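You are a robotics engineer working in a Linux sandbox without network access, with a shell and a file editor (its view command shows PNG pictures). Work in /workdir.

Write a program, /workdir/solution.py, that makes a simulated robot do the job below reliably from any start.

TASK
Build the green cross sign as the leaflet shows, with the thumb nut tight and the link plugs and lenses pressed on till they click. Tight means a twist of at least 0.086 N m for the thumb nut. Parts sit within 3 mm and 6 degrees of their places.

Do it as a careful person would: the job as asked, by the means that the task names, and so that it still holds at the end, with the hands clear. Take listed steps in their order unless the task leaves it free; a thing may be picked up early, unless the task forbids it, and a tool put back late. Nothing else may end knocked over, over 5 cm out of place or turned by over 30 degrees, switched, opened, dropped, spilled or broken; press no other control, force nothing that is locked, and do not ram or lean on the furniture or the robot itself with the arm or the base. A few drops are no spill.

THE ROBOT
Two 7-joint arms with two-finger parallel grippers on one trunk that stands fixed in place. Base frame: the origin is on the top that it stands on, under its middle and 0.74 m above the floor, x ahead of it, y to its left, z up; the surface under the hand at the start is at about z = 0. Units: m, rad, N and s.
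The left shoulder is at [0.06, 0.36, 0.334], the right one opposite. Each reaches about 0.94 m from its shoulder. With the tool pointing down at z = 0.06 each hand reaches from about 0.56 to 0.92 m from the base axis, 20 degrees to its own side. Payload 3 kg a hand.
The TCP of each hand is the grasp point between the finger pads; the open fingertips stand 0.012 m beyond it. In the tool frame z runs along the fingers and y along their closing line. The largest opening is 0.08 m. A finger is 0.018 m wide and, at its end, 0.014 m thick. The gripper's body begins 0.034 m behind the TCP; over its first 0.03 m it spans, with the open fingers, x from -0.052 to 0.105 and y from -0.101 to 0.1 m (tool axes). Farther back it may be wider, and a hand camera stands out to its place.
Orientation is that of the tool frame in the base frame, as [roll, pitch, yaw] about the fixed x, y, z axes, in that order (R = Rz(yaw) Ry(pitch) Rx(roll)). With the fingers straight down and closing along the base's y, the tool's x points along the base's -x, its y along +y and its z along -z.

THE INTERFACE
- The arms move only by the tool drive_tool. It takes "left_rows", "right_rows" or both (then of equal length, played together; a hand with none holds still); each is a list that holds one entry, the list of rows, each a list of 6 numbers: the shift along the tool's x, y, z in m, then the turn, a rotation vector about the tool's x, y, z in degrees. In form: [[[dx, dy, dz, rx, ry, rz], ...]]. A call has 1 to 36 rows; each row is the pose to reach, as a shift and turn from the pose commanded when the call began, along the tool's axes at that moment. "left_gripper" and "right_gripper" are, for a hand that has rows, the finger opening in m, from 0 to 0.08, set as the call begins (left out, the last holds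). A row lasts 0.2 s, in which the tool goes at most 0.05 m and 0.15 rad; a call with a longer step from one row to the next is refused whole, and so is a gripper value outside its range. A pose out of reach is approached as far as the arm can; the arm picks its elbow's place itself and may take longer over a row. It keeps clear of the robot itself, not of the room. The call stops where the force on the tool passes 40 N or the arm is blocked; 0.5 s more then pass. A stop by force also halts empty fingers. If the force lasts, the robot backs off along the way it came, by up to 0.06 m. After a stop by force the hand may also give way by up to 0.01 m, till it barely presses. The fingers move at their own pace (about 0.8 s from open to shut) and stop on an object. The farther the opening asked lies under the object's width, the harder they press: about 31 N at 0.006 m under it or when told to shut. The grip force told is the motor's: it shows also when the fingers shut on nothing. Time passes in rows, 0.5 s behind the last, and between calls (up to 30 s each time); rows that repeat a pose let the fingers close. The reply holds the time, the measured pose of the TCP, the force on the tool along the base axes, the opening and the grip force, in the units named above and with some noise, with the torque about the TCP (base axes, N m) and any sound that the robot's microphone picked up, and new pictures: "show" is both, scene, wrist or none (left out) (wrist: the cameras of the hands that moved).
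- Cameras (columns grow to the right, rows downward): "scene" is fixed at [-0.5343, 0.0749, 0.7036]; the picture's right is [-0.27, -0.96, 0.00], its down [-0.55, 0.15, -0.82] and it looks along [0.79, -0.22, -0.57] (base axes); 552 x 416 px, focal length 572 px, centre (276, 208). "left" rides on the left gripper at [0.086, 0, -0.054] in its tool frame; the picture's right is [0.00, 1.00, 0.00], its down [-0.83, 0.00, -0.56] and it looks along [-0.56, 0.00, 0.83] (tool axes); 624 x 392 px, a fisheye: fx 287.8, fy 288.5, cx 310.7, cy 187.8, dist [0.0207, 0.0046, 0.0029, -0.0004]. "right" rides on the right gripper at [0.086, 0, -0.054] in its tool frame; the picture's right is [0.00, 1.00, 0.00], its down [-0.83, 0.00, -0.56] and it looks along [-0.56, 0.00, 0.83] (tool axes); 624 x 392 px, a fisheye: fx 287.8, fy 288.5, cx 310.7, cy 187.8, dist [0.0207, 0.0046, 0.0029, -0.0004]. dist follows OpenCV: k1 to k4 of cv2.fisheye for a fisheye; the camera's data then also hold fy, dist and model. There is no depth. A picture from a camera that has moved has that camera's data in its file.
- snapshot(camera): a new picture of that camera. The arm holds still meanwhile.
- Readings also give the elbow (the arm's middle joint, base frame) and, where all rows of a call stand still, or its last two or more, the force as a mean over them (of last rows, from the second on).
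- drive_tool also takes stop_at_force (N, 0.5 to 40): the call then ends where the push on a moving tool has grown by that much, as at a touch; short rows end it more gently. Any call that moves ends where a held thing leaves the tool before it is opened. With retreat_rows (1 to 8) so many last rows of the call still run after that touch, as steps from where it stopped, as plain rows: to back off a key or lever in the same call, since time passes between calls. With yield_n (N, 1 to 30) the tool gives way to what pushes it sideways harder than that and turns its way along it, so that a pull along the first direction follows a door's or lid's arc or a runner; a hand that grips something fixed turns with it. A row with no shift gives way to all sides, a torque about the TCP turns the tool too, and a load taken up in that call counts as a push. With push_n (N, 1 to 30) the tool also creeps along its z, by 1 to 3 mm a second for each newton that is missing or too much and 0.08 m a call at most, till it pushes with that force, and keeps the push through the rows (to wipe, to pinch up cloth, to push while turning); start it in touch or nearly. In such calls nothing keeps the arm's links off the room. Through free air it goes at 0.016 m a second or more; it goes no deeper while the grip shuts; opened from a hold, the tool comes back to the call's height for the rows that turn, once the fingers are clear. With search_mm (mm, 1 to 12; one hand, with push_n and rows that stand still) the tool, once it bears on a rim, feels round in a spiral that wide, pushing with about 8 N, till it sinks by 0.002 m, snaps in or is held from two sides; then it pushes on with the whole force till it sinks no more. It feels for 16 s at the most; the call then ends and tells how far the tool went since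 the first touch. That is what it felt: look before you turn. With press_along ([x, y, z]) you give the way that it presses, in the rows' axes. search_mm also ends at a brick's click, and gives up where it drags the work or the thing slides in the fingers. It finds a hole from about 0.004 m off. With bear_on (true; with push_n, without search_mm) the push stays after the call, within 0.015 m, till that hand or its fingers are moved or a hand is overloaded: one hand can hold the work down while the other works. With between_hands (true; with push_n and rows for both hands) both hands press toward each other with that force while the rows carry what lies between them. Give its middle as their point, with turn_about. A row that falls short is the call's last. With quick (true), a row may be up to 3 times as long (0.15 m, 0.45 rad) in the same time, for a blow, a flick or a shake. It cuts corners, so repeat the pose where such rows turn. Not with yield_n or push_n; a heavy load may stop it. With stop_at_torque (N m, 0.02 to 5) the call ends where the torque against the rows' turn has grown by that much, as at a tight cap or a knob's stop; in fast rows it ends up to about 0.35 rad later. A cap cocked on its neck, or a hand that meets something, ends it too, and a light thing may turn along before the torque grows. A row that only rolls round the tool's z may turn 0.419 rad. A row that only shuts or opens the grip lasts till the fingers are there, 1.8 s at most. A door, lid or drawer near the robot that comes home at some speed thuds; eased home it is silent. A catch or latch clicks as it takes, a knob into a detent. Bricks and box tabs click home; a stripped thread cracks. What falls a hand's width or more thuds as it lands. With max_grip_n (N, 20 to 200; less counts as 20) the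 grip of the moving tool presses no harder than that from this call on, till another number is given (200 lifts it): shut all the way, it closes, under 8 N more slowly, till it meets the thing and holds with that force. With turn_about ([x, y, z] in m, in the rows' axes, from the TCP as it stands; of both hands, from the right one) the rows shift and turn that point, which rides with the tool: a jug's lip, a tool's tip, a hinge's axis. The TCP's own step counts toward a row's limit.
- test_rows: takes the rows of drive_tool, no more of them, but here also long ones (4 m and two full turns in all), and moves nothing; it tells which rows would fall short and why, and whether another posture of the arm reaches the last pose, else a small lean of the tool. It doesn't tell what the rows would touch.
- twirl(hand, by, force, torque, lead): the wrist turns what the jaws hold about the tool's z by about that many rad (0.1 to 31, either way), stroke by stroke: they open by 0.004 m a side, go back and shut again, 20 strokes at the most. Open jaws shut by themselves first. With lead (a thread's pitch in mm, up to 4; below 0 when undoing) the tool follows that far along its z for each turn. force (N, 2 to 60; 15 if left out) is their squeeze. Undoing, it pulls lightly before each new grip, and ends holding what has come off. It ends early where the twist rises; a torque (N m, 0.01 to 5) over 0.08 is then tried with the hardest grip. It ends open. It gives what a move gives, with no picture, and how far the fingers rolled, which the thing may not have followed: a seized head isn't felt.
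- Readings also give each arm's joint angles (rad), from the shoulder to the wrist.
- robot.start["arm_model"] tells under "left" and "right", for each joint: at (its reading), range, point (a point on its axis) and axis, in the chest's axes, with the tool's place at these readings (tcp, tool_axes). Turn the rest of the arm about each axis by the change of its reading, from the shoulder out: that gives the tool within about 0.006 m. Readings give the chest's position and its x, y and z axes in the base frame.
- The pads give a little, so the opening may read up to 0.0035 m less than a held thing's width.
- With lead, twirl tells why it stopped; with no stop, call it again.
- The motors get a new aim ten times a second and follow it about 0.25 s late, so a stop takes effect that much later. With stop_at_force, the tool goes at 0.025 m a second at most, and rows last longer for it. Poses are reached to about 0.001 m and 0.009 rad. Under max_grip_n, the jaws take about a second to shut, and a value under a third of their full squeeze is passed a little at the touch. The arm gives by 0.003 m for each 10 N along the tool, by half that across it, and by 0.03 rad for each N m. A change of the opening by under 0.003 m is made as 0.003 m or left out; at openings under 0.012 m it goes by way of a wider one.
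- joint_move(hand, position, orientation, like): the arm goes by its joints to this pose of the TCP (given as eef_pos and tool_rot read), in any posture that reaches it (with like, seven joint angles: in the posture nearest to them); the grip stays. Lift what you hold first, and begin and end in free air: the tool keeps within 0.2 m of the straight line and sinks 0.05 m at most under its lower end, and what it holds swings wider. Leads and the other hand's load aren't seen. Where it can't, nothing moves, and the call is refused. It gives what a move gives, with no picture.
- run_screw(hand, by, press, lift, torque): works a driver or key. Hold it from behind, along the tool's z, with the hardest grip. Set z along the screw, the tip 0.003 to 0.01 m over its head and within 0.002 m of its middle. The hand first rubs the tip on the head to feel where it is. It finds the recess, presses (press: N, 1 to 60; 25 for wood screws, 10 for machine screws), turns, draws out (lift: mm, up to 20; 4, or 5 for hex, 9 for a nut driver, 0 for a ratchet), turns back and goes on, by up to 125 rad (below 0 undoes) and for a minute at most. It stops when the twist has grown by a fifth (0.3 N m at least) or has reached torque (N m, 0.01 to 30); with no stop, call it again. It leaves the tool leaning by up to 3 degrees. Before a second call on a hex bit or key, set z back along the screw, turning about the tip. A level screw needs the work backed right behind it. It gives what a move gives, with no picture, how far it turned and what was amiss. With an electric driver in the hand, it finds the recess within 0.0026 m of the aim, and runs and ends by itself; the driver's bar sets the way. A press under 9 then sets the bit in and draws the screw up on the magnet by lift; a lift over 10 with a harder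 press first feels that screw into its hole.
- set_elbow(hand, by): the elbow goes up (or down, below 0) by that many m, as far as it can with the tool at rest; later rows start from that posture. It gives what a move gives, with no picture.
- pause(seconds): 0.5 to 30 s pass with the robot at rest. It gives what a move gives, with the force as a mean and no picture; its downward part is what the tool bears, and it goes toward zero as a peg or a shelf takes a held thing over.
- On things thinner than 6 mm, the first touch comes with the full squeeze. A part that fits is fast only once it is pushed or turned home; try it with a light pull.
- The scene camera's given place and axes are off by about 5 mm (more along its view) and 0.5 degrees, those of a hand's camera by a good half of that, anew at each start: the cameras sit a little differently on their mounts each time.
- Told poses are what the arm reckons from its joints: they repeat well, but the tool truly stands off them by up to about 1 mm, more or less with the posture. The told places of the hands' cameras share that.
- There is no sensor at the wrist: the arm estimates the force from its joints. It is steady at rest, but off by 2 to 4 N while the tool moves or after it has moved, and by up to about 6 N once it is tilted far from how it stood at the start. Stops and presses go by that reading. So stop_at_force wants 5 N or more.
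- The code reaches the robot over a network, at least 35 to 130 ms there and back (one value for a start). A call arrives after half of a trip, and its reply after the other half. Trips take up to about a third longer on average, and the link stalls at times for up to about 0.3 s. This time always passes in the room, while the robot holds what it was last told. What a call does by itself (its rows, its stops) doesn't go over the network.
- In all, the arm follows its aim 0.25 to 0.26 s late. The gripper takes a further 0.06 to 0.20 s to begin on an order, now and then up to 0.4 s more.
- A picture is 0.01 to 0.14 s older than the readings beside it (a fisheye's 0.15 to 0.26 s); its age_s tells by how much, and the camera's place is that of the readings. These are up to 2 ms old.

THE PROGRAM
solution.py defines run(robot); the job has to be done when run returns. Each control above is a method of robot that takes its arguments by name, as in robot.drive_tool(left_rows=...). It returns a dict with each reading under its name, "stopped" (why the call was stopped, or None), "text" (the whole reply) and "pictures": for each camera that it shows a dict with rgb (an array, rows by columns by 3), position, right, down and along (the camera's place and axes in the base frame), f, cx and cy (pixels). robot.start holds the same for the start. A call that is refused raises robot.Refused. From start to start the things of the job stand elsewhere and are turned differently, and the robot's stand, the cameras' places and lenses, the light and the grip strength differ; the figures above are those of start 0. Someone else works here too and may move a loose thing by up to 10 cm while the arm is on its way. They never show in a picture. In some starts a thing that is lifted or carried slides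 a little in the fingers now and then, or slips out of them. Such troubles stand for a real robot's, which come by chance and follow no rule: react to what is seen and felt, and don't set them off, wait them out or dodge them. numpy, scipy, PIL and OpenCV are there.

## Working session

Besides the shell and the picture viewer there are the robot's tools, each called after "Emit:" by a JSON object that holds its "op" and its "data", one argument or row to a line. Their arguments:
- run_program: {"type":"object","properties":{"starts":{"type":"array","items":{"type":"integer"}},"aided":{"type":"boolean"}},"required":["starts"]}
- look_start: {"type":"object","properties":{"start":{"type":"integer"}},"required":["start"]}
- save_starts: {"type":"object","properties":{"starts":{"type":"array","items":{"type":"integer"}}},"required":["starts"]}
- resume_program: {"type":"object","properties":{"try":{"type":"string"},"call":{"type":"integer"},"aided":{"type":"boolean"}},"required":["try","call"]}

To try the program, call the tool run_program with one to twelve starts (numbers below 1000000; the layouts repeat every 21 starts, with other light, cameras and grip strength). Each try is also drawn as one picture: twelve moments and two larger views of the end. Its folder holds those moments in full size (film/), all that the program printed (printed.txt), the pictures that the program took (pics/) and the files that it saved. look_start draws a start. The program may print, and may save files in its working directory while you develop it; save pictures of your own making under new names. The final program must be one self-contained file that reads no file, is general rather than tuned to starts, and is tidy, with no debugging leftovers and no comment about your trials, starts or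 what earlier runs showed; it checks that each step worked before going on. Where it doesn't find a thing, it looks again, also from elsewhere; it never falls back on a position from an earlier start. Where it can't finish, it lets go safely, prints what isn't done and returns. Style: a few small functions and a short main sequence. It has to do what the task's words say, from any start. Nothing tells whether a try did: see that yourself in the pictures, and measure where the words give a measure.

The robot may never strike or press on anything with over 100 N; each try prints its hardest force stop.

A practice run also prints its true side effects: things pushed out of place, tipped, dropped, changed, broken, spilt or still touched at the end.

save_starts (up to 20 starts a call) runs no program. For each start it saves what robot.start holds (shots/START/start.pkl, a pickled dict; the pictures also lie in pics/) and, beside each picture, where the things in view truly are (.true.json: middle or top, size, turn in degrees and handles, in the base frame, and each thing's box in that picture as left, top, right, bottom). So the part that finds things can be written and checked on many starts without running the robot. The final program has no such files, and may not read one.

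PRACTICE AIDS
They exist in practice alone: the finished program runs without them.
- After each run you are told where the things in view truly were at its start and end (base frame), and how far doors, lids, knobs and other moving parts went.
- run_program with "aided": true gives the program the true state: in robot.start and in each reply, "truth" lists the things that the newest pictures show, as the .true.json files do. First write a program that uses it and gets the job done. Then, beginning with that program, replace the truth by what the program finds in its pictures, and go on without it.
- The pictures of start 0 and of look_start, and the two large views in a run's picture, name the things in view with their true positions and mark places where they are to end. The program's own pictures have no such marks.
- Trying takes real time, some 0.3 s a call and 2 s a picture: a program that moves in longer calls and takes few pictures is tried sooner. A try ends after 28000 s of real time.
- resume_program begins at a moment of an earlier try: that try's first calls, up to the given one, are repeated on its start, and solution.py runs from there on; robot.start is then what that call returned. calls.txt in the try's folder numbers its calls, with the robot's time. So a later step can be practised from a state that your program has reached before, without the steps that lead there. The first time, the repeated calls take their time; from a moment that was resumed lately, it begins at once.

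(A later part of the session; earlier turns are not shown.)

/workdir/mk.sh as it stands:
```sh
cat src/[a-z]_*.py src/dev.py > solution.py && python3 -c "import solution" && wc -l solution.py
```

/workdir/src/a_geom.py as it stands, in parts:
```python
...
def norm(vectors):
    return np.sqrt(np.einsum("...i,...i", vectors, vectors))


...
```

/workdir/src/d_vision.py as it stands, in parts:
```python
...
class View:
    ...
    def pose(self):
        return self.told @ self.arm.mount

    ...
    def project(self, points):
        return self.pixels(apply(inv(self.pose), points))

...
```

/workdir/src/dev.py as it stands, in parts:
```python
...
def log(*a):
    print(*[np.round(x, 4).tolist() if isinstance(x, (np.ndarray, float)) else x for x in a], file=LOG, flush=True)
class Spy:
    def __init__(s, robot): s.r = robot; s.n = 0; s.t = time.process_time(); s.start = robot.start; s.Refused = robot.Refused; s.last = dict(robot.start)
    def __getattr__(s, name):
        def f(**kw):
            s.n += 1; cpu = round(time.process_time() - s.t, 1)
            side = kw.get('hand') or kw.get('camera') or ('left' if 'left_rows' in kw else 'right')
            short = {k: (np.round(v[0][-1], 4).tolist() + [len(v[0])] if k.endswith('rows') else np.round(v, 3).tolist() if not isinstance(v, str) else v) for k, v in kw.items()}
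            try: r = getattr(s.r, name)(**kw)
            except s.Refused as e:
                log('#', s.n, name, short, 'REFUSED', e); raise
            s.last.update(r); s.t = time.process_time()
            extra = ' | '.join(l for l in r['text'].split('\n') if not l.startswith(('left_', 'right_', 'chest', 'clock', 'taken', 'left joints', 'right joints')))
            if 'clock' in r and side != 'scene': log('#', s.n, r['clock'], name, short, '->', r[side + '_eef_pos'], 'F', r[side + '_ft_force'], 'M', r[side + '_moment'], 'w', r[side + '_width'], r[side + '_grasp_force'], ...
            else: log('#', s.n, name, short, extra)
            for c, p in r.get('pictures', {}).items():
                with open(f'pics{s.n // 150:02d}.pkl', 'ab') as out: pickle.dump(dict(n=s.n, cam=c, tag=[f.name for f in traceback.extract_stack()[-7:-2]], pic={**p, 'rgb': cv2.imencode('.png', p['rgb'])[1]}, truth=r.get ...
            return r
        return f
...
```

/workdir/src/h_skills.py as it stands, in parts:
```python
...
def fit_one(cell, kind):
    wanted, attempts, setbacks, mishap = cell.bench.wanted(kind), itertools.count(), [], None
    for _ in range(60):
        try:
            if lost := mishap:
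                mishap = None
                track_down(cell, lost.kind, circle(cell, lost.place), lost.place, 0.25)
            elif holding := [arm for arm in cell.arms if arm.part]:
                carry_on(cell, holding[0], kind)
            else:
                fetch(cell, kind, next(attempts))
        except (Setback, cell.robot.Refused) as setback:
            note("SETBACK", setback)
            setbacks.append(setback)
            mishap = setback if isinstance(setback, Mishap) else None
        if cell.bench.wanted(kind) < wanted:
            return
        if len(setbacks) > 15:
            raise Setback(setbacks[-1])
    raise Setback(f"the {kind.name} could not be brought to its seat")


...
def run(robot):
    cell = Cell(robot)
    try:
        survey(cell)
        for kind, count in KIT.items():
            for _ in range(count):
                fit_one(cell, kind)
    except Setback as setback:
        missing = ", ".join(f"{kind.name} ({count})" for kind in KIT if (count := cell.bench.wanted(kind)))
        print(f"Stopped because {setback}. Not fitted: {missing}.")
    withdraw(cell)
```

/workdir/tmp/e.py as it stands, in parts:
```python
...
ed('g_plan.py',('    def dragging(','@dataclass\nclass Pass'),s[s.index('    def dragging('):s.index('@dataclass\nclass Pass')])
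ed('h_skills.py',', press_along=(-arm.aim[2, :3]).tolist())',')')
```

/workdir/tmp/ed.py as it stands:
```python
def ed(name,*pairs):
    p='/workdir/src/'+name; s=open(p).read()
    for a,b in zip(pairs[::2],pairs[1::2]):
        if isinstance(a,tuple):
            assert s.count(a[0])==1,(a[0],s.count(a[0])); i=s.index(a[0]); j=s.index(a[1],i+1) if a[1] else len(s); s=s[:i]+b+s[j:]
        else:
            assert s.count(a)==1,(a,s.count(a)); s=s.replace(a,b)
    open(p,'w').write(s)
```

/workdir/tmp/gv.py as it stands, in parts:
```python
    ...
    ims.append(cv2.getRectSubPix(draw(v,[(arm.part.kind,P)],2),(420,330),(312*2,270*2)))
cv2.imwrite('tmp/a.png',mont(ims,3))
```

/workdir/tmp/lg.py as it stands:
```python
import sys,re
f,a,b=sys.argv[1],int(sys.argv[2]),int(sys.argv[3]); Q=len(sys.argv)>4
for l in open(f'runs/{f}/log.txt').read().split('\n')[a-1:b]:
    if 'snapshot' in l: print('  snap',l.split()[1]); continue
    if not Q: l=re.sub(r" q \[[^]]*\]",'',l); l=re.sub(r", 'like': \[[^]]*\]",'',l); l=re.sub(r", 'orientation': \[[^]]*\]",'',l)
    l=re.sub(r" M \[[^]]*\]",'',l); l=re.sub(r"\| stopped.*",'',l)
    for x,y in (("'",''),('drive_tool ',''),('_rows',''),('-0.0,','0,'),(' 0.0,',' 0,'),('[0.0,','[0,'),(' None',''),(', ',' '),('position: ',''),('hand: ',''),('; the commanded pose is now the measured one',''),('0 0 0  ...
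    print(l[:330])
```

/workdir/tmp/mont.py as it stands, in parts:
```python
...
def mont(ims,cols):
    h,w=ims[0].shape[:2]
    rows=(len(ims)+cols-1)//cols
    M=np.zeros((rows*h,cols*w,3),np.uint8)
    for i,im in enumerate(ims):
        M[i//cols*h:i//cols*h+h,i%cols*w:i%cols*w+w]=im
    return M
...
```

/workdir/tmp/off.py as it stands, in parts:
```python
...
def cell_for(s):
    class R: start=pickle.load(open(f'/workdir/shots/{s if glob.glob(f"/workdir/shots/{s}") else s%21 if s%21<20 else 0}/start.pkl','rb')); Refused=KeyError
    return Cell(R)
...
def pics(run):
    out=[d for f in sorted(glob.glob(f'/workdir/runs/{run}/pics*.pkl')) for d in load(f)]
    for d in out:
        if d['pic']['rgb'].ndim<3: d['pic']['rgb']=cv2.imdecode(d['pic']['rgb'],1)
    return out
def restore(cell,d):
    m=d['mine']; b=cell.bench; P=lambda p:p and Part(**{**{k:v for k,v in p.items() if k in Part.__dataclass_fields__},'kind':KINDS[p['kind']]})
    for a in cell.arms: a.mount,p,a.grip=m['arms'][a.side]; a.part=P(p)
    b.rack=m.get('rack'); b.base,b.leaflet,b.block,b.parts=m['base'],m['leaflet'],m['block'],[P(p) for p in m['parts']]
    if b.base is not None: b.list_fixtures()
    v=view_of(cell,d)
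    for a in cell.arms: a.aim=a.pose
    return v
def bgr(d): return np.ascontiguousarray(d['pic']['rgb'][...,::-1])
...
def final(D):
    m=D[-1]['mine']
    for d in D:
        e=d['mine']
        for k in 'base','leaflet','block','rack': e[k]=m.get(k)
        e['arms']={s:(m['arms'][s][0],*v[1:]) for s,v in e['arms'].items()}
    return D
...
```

Emit:
{"op": "run_program", "data": {
  "starts": [95,96,97,98,99,100,101,102,103,114,115,109],
  "aided": true
}}

```text
start 95: the program ran to its end; ended at 1516 s after 817 calls; force stops 1, the hardest at 54 N; side effects: none; picture: runs/040_start95/film.png
truly, at the start (base frame, m): driver block middle [0.181, -0.118, 0.006], turned -141.0 degrees; light module middle [0.239, 0.206, 0.006], turned -55.0 degrees; light module middle [0.191, -0.265, 0.006], turned 68.0 degrees; light module middle [0.279, -0.014, 0.006], turned 28.0 degrees; light module middle [0.269, 0.055, 0.006], turned 51.0 degrees; thumb nut middle [0.145, -0.192, 0.007], turned 174.0 degrees; square lens middle [0.391, -0.491, 0.021], turned 148.0 degrees; link plug middle [0.287, 0.138, 0.006], turned 172.0 degrees; long lens middle [0.504, -0.298, 0.021], turned 58.0 degrees; link plug middle [0.425, -0.032, 0.006], turned -45.0 degrees; long lens middle [0.254, -0.344, 0.021], turned 24.0 degrees; link plug middle [0.183, -0.033, 0.006], turned 55.0 degrees; long lens middle [0.317, -0.438, 0.021], turned 42.0 degrees; long lens middle [0.634, -0.256, 0.021], turned 44.0 degrees; sign leaflet middle [0.551, 0.021, 0.133], turned -45.0 degrees; label clip middle [0.543, -0.567, 0.014], turned -45.0 degrees
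truly, at the end (base frame, m): light module middle [0.308, -0.222, 0.028], turned -135.0 degrees; square lens middle [0.358, -0.173, 0.038], turned -45.0 degrees; long lens middle [0.408, -0.123, 0.038], turned 45.0 degrees; long lens middle [0.308, -0.123, 0.038], turned 135.0 degrees; long lens middle [0.308, -0.222, 0.038], turned -135.0 degrees; long lens middle [0.408, -0.222, 0.038], turned -45.0 degrees

start 96: the program ran to its end; ended at 1329 s after 741 calls; force stops 0; side effects: none; picture: runs/040_start96/film.png
truly, at the start (base frame, m): driver block middle [0.054, -0.092, 0.006], turned 137.0 degrees; light module middle [0.154, -0.078, 0.006], turned -65.0 degrees; light module middle [0.273, 0.216, 0.006], turned -136.0 degrees; light module middle [0.222, -0.016, 0.006], turned 146.0 degrees; light module middle [0.328, 0.062, 0.006], turned -50.0 degrees; thumb nut middle [0.388, 0.202, 0.007], turned 123.0 degrees; square lens middle [0.529, -0.346, 0.021], turned 96.0 degrees; link plug middle [0.158, 0.203, 0.006], turned 88.0 degrees; long lens middle [0.256, -0.347, 0.021], turned -61.0 degrees; link plug middle [0.063, 0.099, 0.006], turned -116.0 degrees; long lens middle [0.429, -0.399, 0.021], turned 118.0 degrees; link plug middle [0.089, 0.198, 0.006], turned 142.0 degrees; long lens middle [0.561, -0.216, 0.021], turned 36.0 degrees; link plug middle [0.272, 0.025, 0.006], turned -140.0 degrees; long lens middle [0.708, -0.256, 0.021], turned -105.0 degrees; sign leaflet middle [0.551, 0.021, 0.133], turned -45.0 degrees
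truly, at the end (base frame, m): light module middle [0.308, -0.222, 0.028], turned -135.0 degrees; square lens middle [0.358, -0.173, 0.038], turned -45.0 degrees; long lens middle [0.308, -0.222, 0.038], turned -135.0 degrees; long lens middle [0.408, -0.123, 0.038], turned 45.0 degrees; long lens middle [0.308, -0.123, 0.038], turned 135.0 degrees; long lens middle [0.408, -0.222, 0.038], turned -45.0 degrees

start 97: the program ran to its end; ended at 1516 s after 836 calls; force stops 0; side effects: none; picture: runs/040_start97/film.png
truly, at the start (base frame, m): driver block middle [0.171, -0.106, 0.006], turned -41.0 degrees; light module middle [0.267, -0.002, 0.006], turned 134.0 degrees; light module middle [0.18, -0.307, 0.006], turned -126.0 degrees; light module middle [0.257, 0.189, 0.006], turned -65.0 degrees; light module middle [0.329, 0.159, 0.006], turned -127.0 degrees; thumb nut middle [0.188, 0.175, 0.007], turned 136.0 degrees; square lens middle [0.302, -0.499, 0.021], turned 72.0 degrees; link plug middle [0.181, -0.004, 0.006], turned -137.0 degrees; long lens middle [0.491, -0.293, 0.021], turned 131.0 degrees; link plug middle [0.327, 0.049, 0.006], turned -141.0 degrees; long lens middle [0.554, -0.376, 0.021], turned 34.0 degrees; link plug middle [0.239, -0.074, 0.006], turned -104.0 degrees; long lens middle [0.574, -0.236, 0.021], turned 62.0 degrees; link plug middle [0.133, -0.187, 0.006], turned 75.0 degrees; long lens middle [0.633, -0.298, 0.021], turned 46.0 degrees; sign leaflet middle [0.551, 0.021, 0.133], turned -45.0 degrees
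truly, at the end (base frame, m): light module middle [0.408, -0.222, 0.028], turned -45.0 degrees; light module middle [0.308, -0.223, 0.028], turned -136.0 degrees; square lens middle [0.358, -0.173, 0.038], turned -135.0 degrees; long lens middle [0.308, -0.123, 0.038], turned 135.0 degrees; long lens middle [0.408, -0.222, 0.038], turned -45.0 degrees; long lens middle [0.408, -0.123, 0.038], turned 45.0 degrees; long lens middle [0.308, -0.222, 0.038], turned -135.0 degrees

start 98: the program ran to its end; ended at 1459 s after 758 calls; force stops 0; side effects: none; picture: runs/040_start98/film.png
truly, at the start (base frame, m): driver block middle [0.163, -0.122, 0.006], turned -51.0 degrees; light module middle [0.177, -0.048, 0.006], turned -58.0 degrees; light module middle [0.153, -0.244, 0.006], turned 100.0 degrees; light module middle [0.249, 0.174, 0.006], turned -77.0 degrees; light module middle [0.271, 0.081, 0.006], turned -122.0 degrees; thumb nut middle [0.273, -0.322, 0.007], turned -83.0 degrees; square lens middle [0.445, -0.376, 0.021], turned -53.0 degrees; link plug middle [0.043, -0.075, 0.006], turned -180.0 degrees; long lens middle [0.219, -0.399, 0.021], turned -164.0 degrees; link plug middle [0.305, -0.005, 0.006], turned 79.0 degrees; long lens middle [0.739, -0.268, 0.021], turned 140.0 degrees; link plug middle [0.069, 0.157, 0.006], turned 108.0 degrees; long lens middle [0.515, -0.269, 0.021], turned 36.0 degrees; link plug middle [0.225, 0.003, 0.006], turned 74.0 degrees; long lens middle [0.577, -0.346, 0.021], turned 46.0 degrees; sign leaflet middle [0.525, 0.046, 0.133], turned -46.0 degrees
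truly, at the end (base frame, m): light module middle [0.308, -0.222, 0.028], turned -135.0 degrees; square lens middle [0.358, -0.173, 0.038], turned -45.0 degrees; long lens middle [0.408, -0.222, 0.038], turned -45.0 degrees; long lens middle [0.308, -0.123, 0.038], turned 135.0 degrees; long lens middle [0.408, -0.123, 0.038], turned 45.0 degrees; long lens middle [0.308, -0.222, 0.038], turned -135.0 degrees

start 99: the program ran to its end; ended at 1418 s after 780 calls; force stops 0; side effects: none; picture: runs/040_start99/film.png
truly, at the start (base frame, m): driver block middle [0.078, -0.202, 0.006], turned -98.0 degrees; light module middle [0.31, 0.071, 0.006], turned -24.0 degrees; light module middle [0.179, -0.28, 0.006], turned 36.0 degrees; light module middle [0.227, -0.013, 0.006], turned -56.0 degrees; light module middle [0.279, 0.168, 0.006], turned -50.0 degrees; thumb nut middle [0.236, 0.147, 0.007], turned -67.0 degrees; square lens middle [0.445, -0.457, 0.021], turned -120.0 degrees; link plug middle [0.148, -0.037, 0.006], turned -105.0 degrees; long lens middle [0.285, -0.338, 0.021], turned 141.0 degrees; link plug middle [0.359, 0.185, 0.006], turned -171.0 degrees; long lens middle [0.54, -0.362, 0.021], turned 36.0 degrees; link plug middle [0.208, -0.081, 0.006], turned 1.0 degrees; long lens middle [0.588, -0.243, 0.021], turned 38.0 degrees; link plug middle [0.207, 0.115, 0.014], turned -44.0 degrees; long lens middle [0.735, -0.224, 0.021], turned -47.0 degrees; sign leaflet middle [0.551, 0.021, 0.133], turned -45.0 degrees
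truly, at the end (base frame, m): light module middle [0.308, -0.223, 0.028], turned -135.0 degrees; square lens middle [0.358, -0.173, 0.038], turned -45.0 degrees; long lens middle [0.308, -0.222, 0.038], turned -135.0 degrees; long lens middle [0.308, -0.123, 0.038], turned 135.0 degrees; long lens middle [0.408, -0.123, 0.038], turned 45.0 degrees; long lens middle [0.408, -0.222, 0.038], turned -45.0 degrees

start 100: the program ran to its end; ended at 1498 s after 799 calls; force stops 0; side effects: none; picture: runs/040_start100/film.png
truly, at the start (base frame, m): driver block middle [0.118, -0.243, 0.006], turned -167.0 degrees; light module middle [0.146, 0.169, 0.006], turned 83.0 degrees; light module middle [0.279, 0.002, 0.006], turned 41.0 degrees; light module middle [0.028, -0.094, 0.006], turned -46.0 degrees; light module middle [0.293, 0.153, 0.006], turned -58.0 degrees; thumb nut middle [0.158, -0.194, 0.007], turned 168.0 degrees; square lens middle [0.454, -0.334, 0.021], turned 131.0 degrees; link plug middle [0.137, -0.094, 0.006], turned -128.0 degrees; long lens middle [0.211, -0.344, 0.021], turned 111.0 degrees; link plug middle [0.088, -0.04, 0.006], turned -28.0 degrees; long lens middle [0.39, -0.427, 0.021], turned -160.0 degrees; link plug middle [0.03, 0.104, 0.006], turned 4.0 degrees; long lens middle [0.553, -0.296, 0.021], turned 65.0 degrees; link plug middle [0.203, -0.082, 0.006], turned 127.0 degrees; long lens middle [0.698, -0.257, 0.021], turned 112.0 degrees; sign leaflet middle [0.551, 0.021, 0.133], turned -45.0 degrees
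truly, at the end (base frame, m): light module middle [0.308, -0.222, 0.028], turned -135.0 degrees; square lens middle [0.358, -0.173, 0.038], turned 135.0 degrees; long lens middle [0.308, -0.222, 0.038], turned -135.0 degrees; long lens middle [0.408, -0.123, 0.038], turned 45.0 degrees; long lens middle [0.408, -0.222, 0.038], turned -45.0 degrees; long lens middle [0.308, -0.123, 0.038], turned 135.0 degrees

start 101: the program ran to its end; ended at 1724 s after 916 calls; force stops 1, the hardest at 43 N; side effects: none; picture: runs/040_start101/film.png
truly, at the start (base frame, m): driver block middle [0.067, -0.182, 0.006], turned -2.0 degrees; light module middle [0.209, -0.074, 0.006], turned -57.0 degrees; light module middle [0.232, -0.024, 0.006], turned -43.0 degrees; light module middle [0.332, 0.042, 0.006], turned -17.0 degrees; light module middle [0.206, 0.229, 0.006], turned 23.0 degrees; thumb nut middle [0.042, -0.131, 0.007], turned -137.0 degrees; square lens middle [0.257, -0.34, 0.021], turned 120.0 degrees; link plug middle [0.215, -0.24, 0.006], turned -48.0 degrees; long lens middle [0.467, -0.321, 0.021], turned 43.0 degrees; link plug middle [0.142, -0.226, 0.006], turned -113.0 degrees; long lens middle [0.375, -0.417, 0.021], turned 55.0 degrees; link plug middle [0.252, 0.153, 0.006], turned 42.0 degrees; long lens middle [0.553, -0.228, 0.021], turned 41.0 degrees; link plug middle [0.105, 0.201, 0.006], turned -43.0 degrees; long lens middle [0.751, -0.202, 0.021], turned -123.0 degrees; sign leaflet middle [0.545, 0.04, 0.133], turned -45.0 degrees
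truly, at the end (base frame, m): light module middle [0.309, -0.222, 0.028], turned -135.0 degrees; square lens middle [0.358, -0.173, 0.038], turned -45.0 degrees; long lens middle [0.408, -0.123, 0.038], turned 45.0 degrees; long lens middle [0.308, -0.222, 0.038], turned -135.0 degrees; long lens middle [0.308, -0.123, 0.038], turned 135.0 degrees; long lens middle [0.408, -0.222, 0.038], turned -45.0 degrees

start 102: the program ran to its end; ended at 1543 s after 834 calls; force stops 0; side effects: none; picture: runs/040_start102/film.png
truly, at the start (base frame, m): driver block middle [0.189, -0.044, 0.006], turned 96.0 degrees; light module middle [0.068, -0.135, 0.006], turned -44.0 degrees; light module middle [0.387, -0.045, 0.006], turned -160.0 degrees; light module middle [0.52, 0.022, 0.006], turned -166.0 degrees; light module middle [0.47, -0.065, 0.006], turned -90.0 degrees; thumb nut middle [0.301, -0.131, 0.007], turned -84.0 degrees; square lens middle [0.335, -0.53, 0.021], turned -86.0 degrees; link plug middle [0.396, -0.117, 0.006], turned 67.0 degrees; long lens middle [0.24, -0.483, 0.021], turned -1.0 degrees; link plug middle [0.127, -0.238, 0.006], turned -23.0 degrees; long lens middle [0.136, -0.507, 0.021], turned 123.0 degrees; link plug middle [0.411, 0.117, 0.006], turned -8.0 degrees; long lens middle [0.431, -0.449, 0.021], turned 14.0 degrees; link plug middle [0.287, -0.037, 0.006], turned -79.0 degrees; long lens middle [0.427, -0.547, 0.021], turned 180.0 degrees; sign leaflet middle [0.601, -0.259, 0.133], turned -88.0 degrees
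truly, at the end (base frame, m): light module middle [0.331, -0.345, 0.028], turned -90.0 degrees; square lens middle [0.331, -0.275, 0.038], turned 90.0 degrees; long lens middle [0.261, -0.275, 0.038], turned -180.0 degrees; long lens middle [0.331, -0.345, 0.038], turned -90.0 degrees; long lens middle [0.402, -0.275, 0.038], turned 0.0 degrees; long lens middle [0.331, -0.204, 0.038], turned 90.0 degrees

start 103: the program ran to its end; ended at 1347 s after 735 calls; force stops 0; side effects: none; picture: runs/040_start103/film.png
truly, at the start (base frame, m): driver block middle [0.214, -0.323, 0.006], turned 169.0 degrees; light module middle [0.234, -0.073, 0.006], turned -150.0 degrees; light module middle [0.222, 0.229, 0.006], turned -14.0 degrees; light module middle [0.269, 0.048, 0.006], turned -51.0 degrees; light module middle [0.325, 0.066, 0.006], turned -46.0 degrees; thumb nut middle [0.119, -0.036, 0.007], turned -1.0 degrees; square lens middle [0.331, -0.408, 0.021], turned 98.0 degrees; link plug middle [0.158, -0.122, 0.006], turned 35.0 degrees; long lens middle [0.509, -0.356, 0.021], turned -49.0 degrees; long lens middle [0.426, -0.496, 0.021], turned 80.0 degrees; link plug middle [0.215, 0.028, 0.006], turned 149.0 degrees; long lens middle [0.553, -0.241, 0.021], turned 71.0 degrees; link plug middle [0.067, 0.102, 0.006], turned 136.0 degrees; long lens middle [0.713, -0.253, 0.021], turned -119.0 degrees; sign leaflet middle [0.551, 0.021, 0.133], turned -45.0 degrees; label clip middle [0.543, -0.567, 0.014], turned -45.0 degrees
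truly, at the end (base frame, m): light module middle [0.308, -0.222, 0.028], turned -135.0 degrees; square lens middle [0.358, -0.173, 0.038], turned -45.0 degrees; long lens middle [0.408, -0.222, 0.038], turned -45.0 degrees; long lens middle [0.308, -0.222, 0.038], turned -135.0 degrees; long lens middle [0.408, -0.123, 0.038], turned 45.0 degrees; long lens middle [0.308, -0.123, 0.038], turned 135.0 degrees

start 114: the program ran to its end; ended at 1614 s after 890 calls; force stops 0; side effects: none; picture: runs/040_start114/film.png
truly, at the start (base frame, m): driver block middle [0.07, -0.069, 0.006], turned 160.0 degrees; light module middle [0.162, -0.276, 0.006], turned 106.0 degrees; light module middle [0.2, -0.021, 0.006], turned -40.0 degrees; light module middle [0.295, 0.11, 0.006], turned 27.0 degrees; light module middle [0.365, 0.226, 0.006], turned -60.0 degrees; thumb nut middle [0.261, -0.058, 0.007], turned -128.0 degrees; square lens middle [0.288, -0.423, 0.021], turned 44.0 degrees; link plug middle [0.117, -0.189, 0.006], turned 86.0 degrees; long lens middle [0.589, -0.27, 0.021], turned -59.0 degrees; link plug middle [0.317, 0.042, 0.006], turned -146.0 degrees; long lens middle [0.521, -0.393, 0.021], turned 56.0 degrees; link plug middle [0.073, 0.09, 0.006], turned 111.0 degrees; long lens middle [0.407, -0.507, 0.021], turned 109.0 degrees; link plug middle [0.142, 0.236, 0.006], turned 57.0 degrees; long lens middle [0.717, -0.246, 0.021], turned 44.0 degrees; sign leaflet middle [0.557, 0.013, 0.133], turned -45.0 degrees
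truly, at the end (base frame, m): light module middle [0.308, -0.222, 0.028], turned -135.0 degrees; square lens middle [0.358, -0.173, 0.038], turned 135.0 degrees; long lens middle [0.408, -0.123, 0.038], turned 45.0 degrees; link plug middle [0.379, -0.152, 0.036], turned -135.0 degrees; long lens middle [0.308, -0.222, 0.038], turned -134.0 degrees; link plug middle [0.338, -0.193, 0.036], turned -135.0 degrees; long lens middle [0.408, -0.222, 0.038], turned -45.0 degrees; long lens middle [0.308, -0.123, 0.038], turned 135.0 degrees

start 115: the program ran to its end; ended at 1427 s after 770 calls; force stops 0; side effects: none; picture: runs/040_start115/film.png
truly, at the start (base frame, m): driver block middle [0.1, -0.116, 0.006], turned 52.0 degrees; light module middle [0.176, -0.026, 0.006], turned -54.0 degrees; light module middle [0.279, 0.052, 0.006], turned -73.0 degrees; light module middle [0.249, -0.015, 0.006], turned -45.0 degrees; light module middle [0.136, -0.164, 0.006], turned 49.0 degrees; thumb nut middle [0.145, -0.293, 0.007], turned -169.0 degrees; square lens middle [0.437, -0.337, 0.021], turned 41.0 degrees; link plug middle [0.224, 0.206, 0.006], turned -2.0 degrees; long lens middle [0.284, -0.383, 0.021], turned -53.0 degrees; long lens middle [0.526, -0.378, 0.021], turned 30.0 degrees; link plug middle [0.164, -0.092, 0.006], turned 138.0 degrees; long lens middle [0.532, -0.252, 0.021], turned 47.0 degrees; link plug middle [0.157, 0.211, 0.006], turned 47.0 degrees; long lens middle [0.611, -0.298, 0.021], turned 57.0 degrees; sign leaflet middle [0.569, 0.002, 0.133], turned -43.0 degrees; side panel middle [0.61, -0.418, 0.046], turned -135.0 degrees
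truly, at the end (base frame, m): light module middle [0.308, -0.222, 0.028], turned -135.0 degrees; square lens middle [0.358, -0.173, 0.038], turned 45.0 degrees; long lens middle [0.308, -0.123, 0.038], turned 135.0 degrees; long lens middle [0.308, -0.222, 0.038], turned -135.0 degrees; long lens middle [0.408, -0.123, 0.038], turned 45.0 degrees; long lens middle [0.408, -0.222, 0.038], turned -45.0 degrees

start 109: the program ran to its end; ended at 1300 s after 726 calls; force stops 0; side effects: none; picture: runs/040_start109/film.png
truly, at the start (base frame, m): driver block middle [0.13, -0.108, 0.006], turned -155.0 degrees; light module middle [0.171, -0.048, 0.006], turned -52.0 degrees; light module middle [0.209, -0.303, 0.006], turned -180.0 degrees; light module middle [0.124, -0.233, 0.006], turned 147.0 degrees; light module middle [0.305, 0.183, 0.006], turned 109.0 degrees; thumb nut middle [0.249, -0.056, 0.007], turned 121.0 degrees; square lens middle [0.397, -0.417, 0.021], turned 72.0 degrees; link plug middle [0.236, 0.041, 0.006], turned 110.0 degrees; long lens middle [0.484, -0.318, 0.021], turned 33.0 degrees; link plug middle [0.302, 0.054, 0.006], turned 18.0 degrees; long lens middle [0.529, -0.394, 0.021], turned 38.0 degrees; link plug middle [0.058, 0.101, 0.006], turned -71.0 degrees; long lens middle [0.561, -0.238, 0.021], turned 32.0 degrees; link plug middle [0.1, -0.056, 0.006], turned -112.0 degrees; long lens middle [0.748, -0.287, 0.021], turned 2.0 degrees; sign leaflet middle [0.539, 0.022, 0.133], turned -47.0 degrees
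truly, at the end (base frame, m): light module middle [0.308, -0.223, 0.028], turned -135.0 degrees; square lens middle [0.358, -0.173, 0.038], turned -135.0 degrees; long lens middle [0.408, -0.222, 0.038], turned -45.0 degrees; long lens middle [0.308, -0.222, 0.038], turned -135.0 degrees; long lens middle [0.408, -0.123, 0.038], turned 45.0 degrees; long lens middle [0.308, -0.123, 0.038], turned 135.0 degrees
```

```bash
cd /workdir; python3 tmp/lg.py 040_start95 446 458 | cut -c1-330;python3 tmp/lg.py 040_start101 818 823 | cut -c1-330; grep -h "^# .*passed its limit" runs/040_start95/log.txt | cut -c330-800; cat > tmp/x.py <<'EOF'
from off import *
D=final(pics('040_start99')); c=cell_for(99); ims=[]
for d in D:
    for t in d['truth'] or []:
        if t['name']=='thumb nut' and d['n']>55:
            v=restore(c,d); p=np.array(t['centre'])
            if norm(p-v.eye)<.17 and len(ims)<12:
                im=cv2.resize(cv2.getRectSubPix(bgr(d),(70,70),v.project(p[None])[0].tolist()),None,fx=3,fy=3,interpolation=cv2.INTER_CUBIC); cv2.putText(im,f"{d['n']} t{t['tilt']}",(2,14),0,.5,(0,255,255),1); ims.append(im)
cv2.imwrite('tmp/a.png',mont(ims,6))
EOF
OMP_NUM_THREADS=1 python3 tmp/x.py
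```

```text
# 379 757.2 {left: [still 1] left_gripper: 0.018} -> [0.3393 -0.1532 0.0483] F [2.5 -0.2 -0.3] w 0.018 0.0  
# 380 758.2 {left: [-0.0001 0.0001 -0.0186 0 0 0 2]} -> [0.3388 -0.152 0.0663] F [2.4 -2.2 0.3] w 0.018 0.0  
# 381 759.4 {left: [still 1] left_gripper: 0.0} -> [0.3389 -0.1521 0.0675] F [2.0 -1.8 0.0] w 0.0 32.6  
# 382 760.4 {left: [-0.0128 0.0007 0.0001 0 0 0 2]} -> [0.3295 -0.1439 0.0665] F [1.9 -3.0 0.7] w 0.0 32.8  
# 383 766.7 {left: [0.0001 -0.0001 0.028 0 0 0 35] stop_at_force: 32} -> [0.3303 -0.1461 0.0578] F [1.3 -0.9 0.8] w 0.01 0.0 stopped in row 29 (left hand): the force on the tool passed its limit at 54 N (the readings are from after the stop) heard: snap | stops so far: 1 the hardest at 54 N 
# 384 768.0 {left: [-0.0013 -0.0004 -0.0092 0.172 -0.4589 0.1123 1]} -> [0.3297 -0.1449 0.0659] F [1.6 -0.6 0.1] w 0.0 0.1 stops so far: 1 the hardest at 54 N 
>> pressed 0.28 True
# 385 769.0 {left: [still 1] left_gripper: 0.018} -> [0.3297 -0.1449 0.0659] F [1.6 -0.6 0.0] w 0.018 0.1 stops so far: 1 the hardest at 54 N 
# 386 769.8 {left: [0 0 -0.0056 0 0 0 1]} -> [0.3297 -0.1446 0.0715] F [2.6 -0.2 -1.7] w 0.018 0.0 stops so far: 1 the hardest at 54 N 
# 387 771.0 {left: [0.0107 0.0001 -0.0301 0 0 0 3]} -> [0.3379 -0.1523 0.1021] F [1.8 0.7 0.5] w 0.018 0.0 stops so far: 1 the hardest at 54 N 
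# 388 773.4 {left: [still 1] left_gripper: 0.051} -> [0.3374 -0.1524 0.1021] F [2.2 0.8 0.6] w 0.051 0.1 stops so far: 1 the hardest at 54 N cpu1.3
# 389 776.1 joint_move {left [0.204 -0.124 0.212]} -> [0.2039 -0.1244 0.2117] F [1.8 -1.2 0.7] w 0.051 0.0 stops so far: 1 the hardest at 54 N cpu0.5
# 390 777.4 joint_move {left [0.22 -0.072 0.122]} -> [0.2199 -0.0721 0.1213] F [1.6 -1.8 1.9] w 0.051 0.0 stops so far: 1 the hardest at 54 N 
# 711 1337.6 {left: [still 1] left_gripper: 0.018} -> [0.339 -0.1905 0.0499] F [-0.9 -1.1 -0.6] w 0.0181 0.0  
# 712 1338.6 {left: [-0.0007 0.0004 -0.0168 0 0 0 2]} -> [0.3389 -0.1903 0.0669] F [-0.4 -0.6 -0.5] w 0.0181 0.0  
# 713 1339.6 {left: [still 1] left_gripper: 0.0} -> [0.3388 -0.1904 0.0667] F [-1.7 -1.4 -1.0] w 0.0 24.2  
# 714 1340.7 {left: [-0.0124 0.0009 0.0006 0 0 0 2]} -> [0.3303 -0.1996 0.0668] F [-0.5 -0.5 -0.3] w 0.0 24.1  
# 715 1346.7 {left: [0.0012 -0.0007 0.028 0 0 0 35] stop_at_force: 32} -> [0.332 -0.1998 0.0576] F [0.2 -0.7 2.7] w 0.0 0.6 stopped in row 27 (left hand): the force on the tool passed its limit at 43 N (the readings are from after the stop) heard: snap | stops so far: 1 the hardest at 43 N 
# 716 1347.5 {left: [-0.0018 -0.0002 -0.0094 -0.2254 -1.1481 0.0898 1]} -> [0.3307 -0.2 0.0669] F [-0.2 -1.4 -0.6] w 0.0 0.1 stops so far: 1 the hardest at 43 N 
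are from after the stop); the commanded pose is now the measured one heard: snap | stops so far: 1, the hardest at 54 N | stopped in row 29 (left hand): the force on the tool passed its limit at 54 N (the readings are from after the stop); the commanded pose is now the measured one 
```

View /workdir/tmp/a.png

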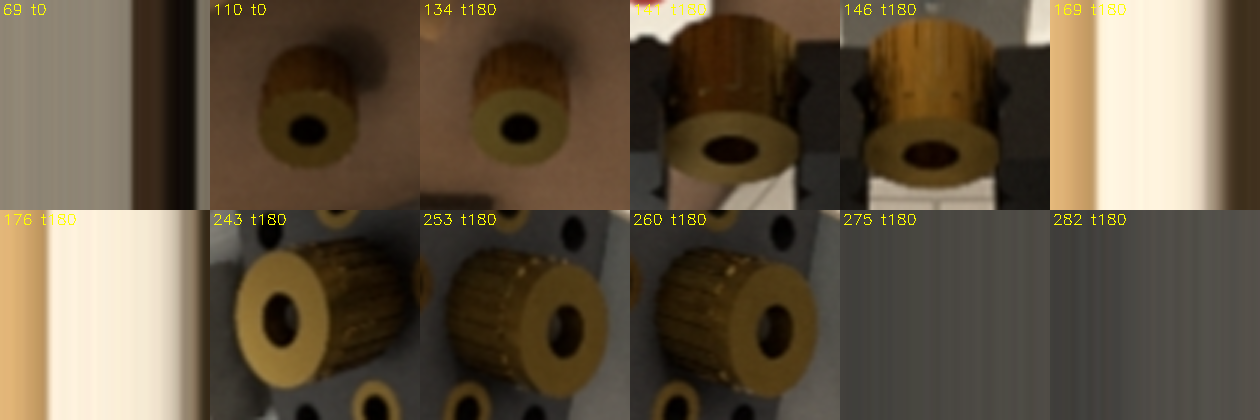

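```bash
cd /workdir; cat > tmp/x.py <<'EOF'
from off import *
ims=[]
for r in '040_start99','040_start98','040_start97','040_start96','040_start115':
  D=pics(r)[:45]; c=cell_for(99); k=0
  for d in D:
    if any(a[1] and a[1]['kind']=='thumb nut' for a in d['mine']['arms'].values()) and k<2:
        v=restore(c,d); p=(v.arm.pose@v.arm.grip)[:3,3]; k+=1
        im=cv2.resize(cv2.getRectSubPix(bgr(d),(62,70),v.project(p[None])[0].tolist()),None,fx=4,fy=4,interpolation=cv2.INTER_CUBIC); im=(255*(im/255)**.7).astype(np.uint8); cv2.putText(im,r[9:],(2,14),0,.5,(0,255,255),1); ims.append(im)
cv2.imwrite('tmp/a.png',mont(ims,5))
EOF
OMP_NUM_THREADS=1 python3 tmp/x.py
```

```text
(no output)
```

View /workdir/tmp/a.png

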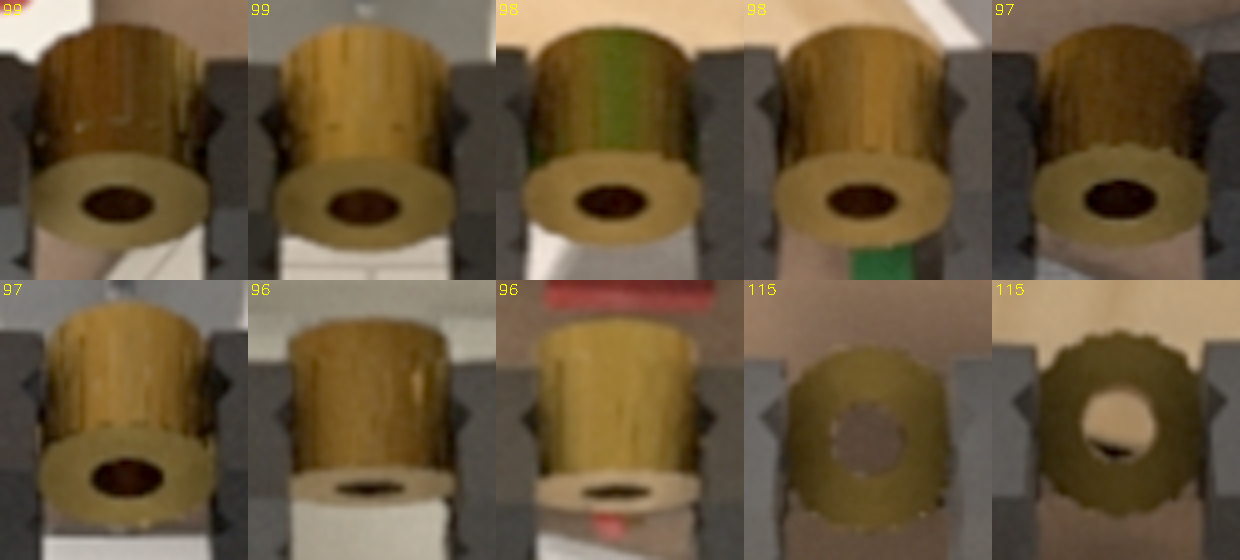

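```bash
cd /workdir/tmp && cat > e1.py <<'EOF'
from ed import ed
ed('h_skills.py','for _ in range(60):','for _ in range(80):','len(setbacks) > 15','len(setbacks) > 24',
'''    except Setback as setback:
        missing''','''    except (Setback, robot.Refused) as setback:
        missing''')
ed('dev.py',
'''s.last = dict(robot.start)
''','''s.last = dict(robot.start); REC('start', {}, robot.start)
''',
'''log('#', s.n, name, short, 'REFUSED', e); raise
''','''log('#', s.n, name, short, 'REFUSED', e); REC(name, kw, {'refused': str(e)}); raise
            REC(name, kw, r)
''',
'''class Spy:''','''def REC(name, kw, r):
    with open('trace.pkl', 'ab') as out: pickle.dump((name, kw, {k: v for k, v in r.items() if k not in ('pictures', 'truth')}), out)
class Spy:''')
EOF
python3 e1.py; cd /workdir; sh mk.sh; rm -rf tmp/src_bak_041; cp -r src tmp/src_bak_041; df -h /workdir | tail -1
```

```text
1730 solution.py
/dev/vda        252G   13G   69G  16% /
```

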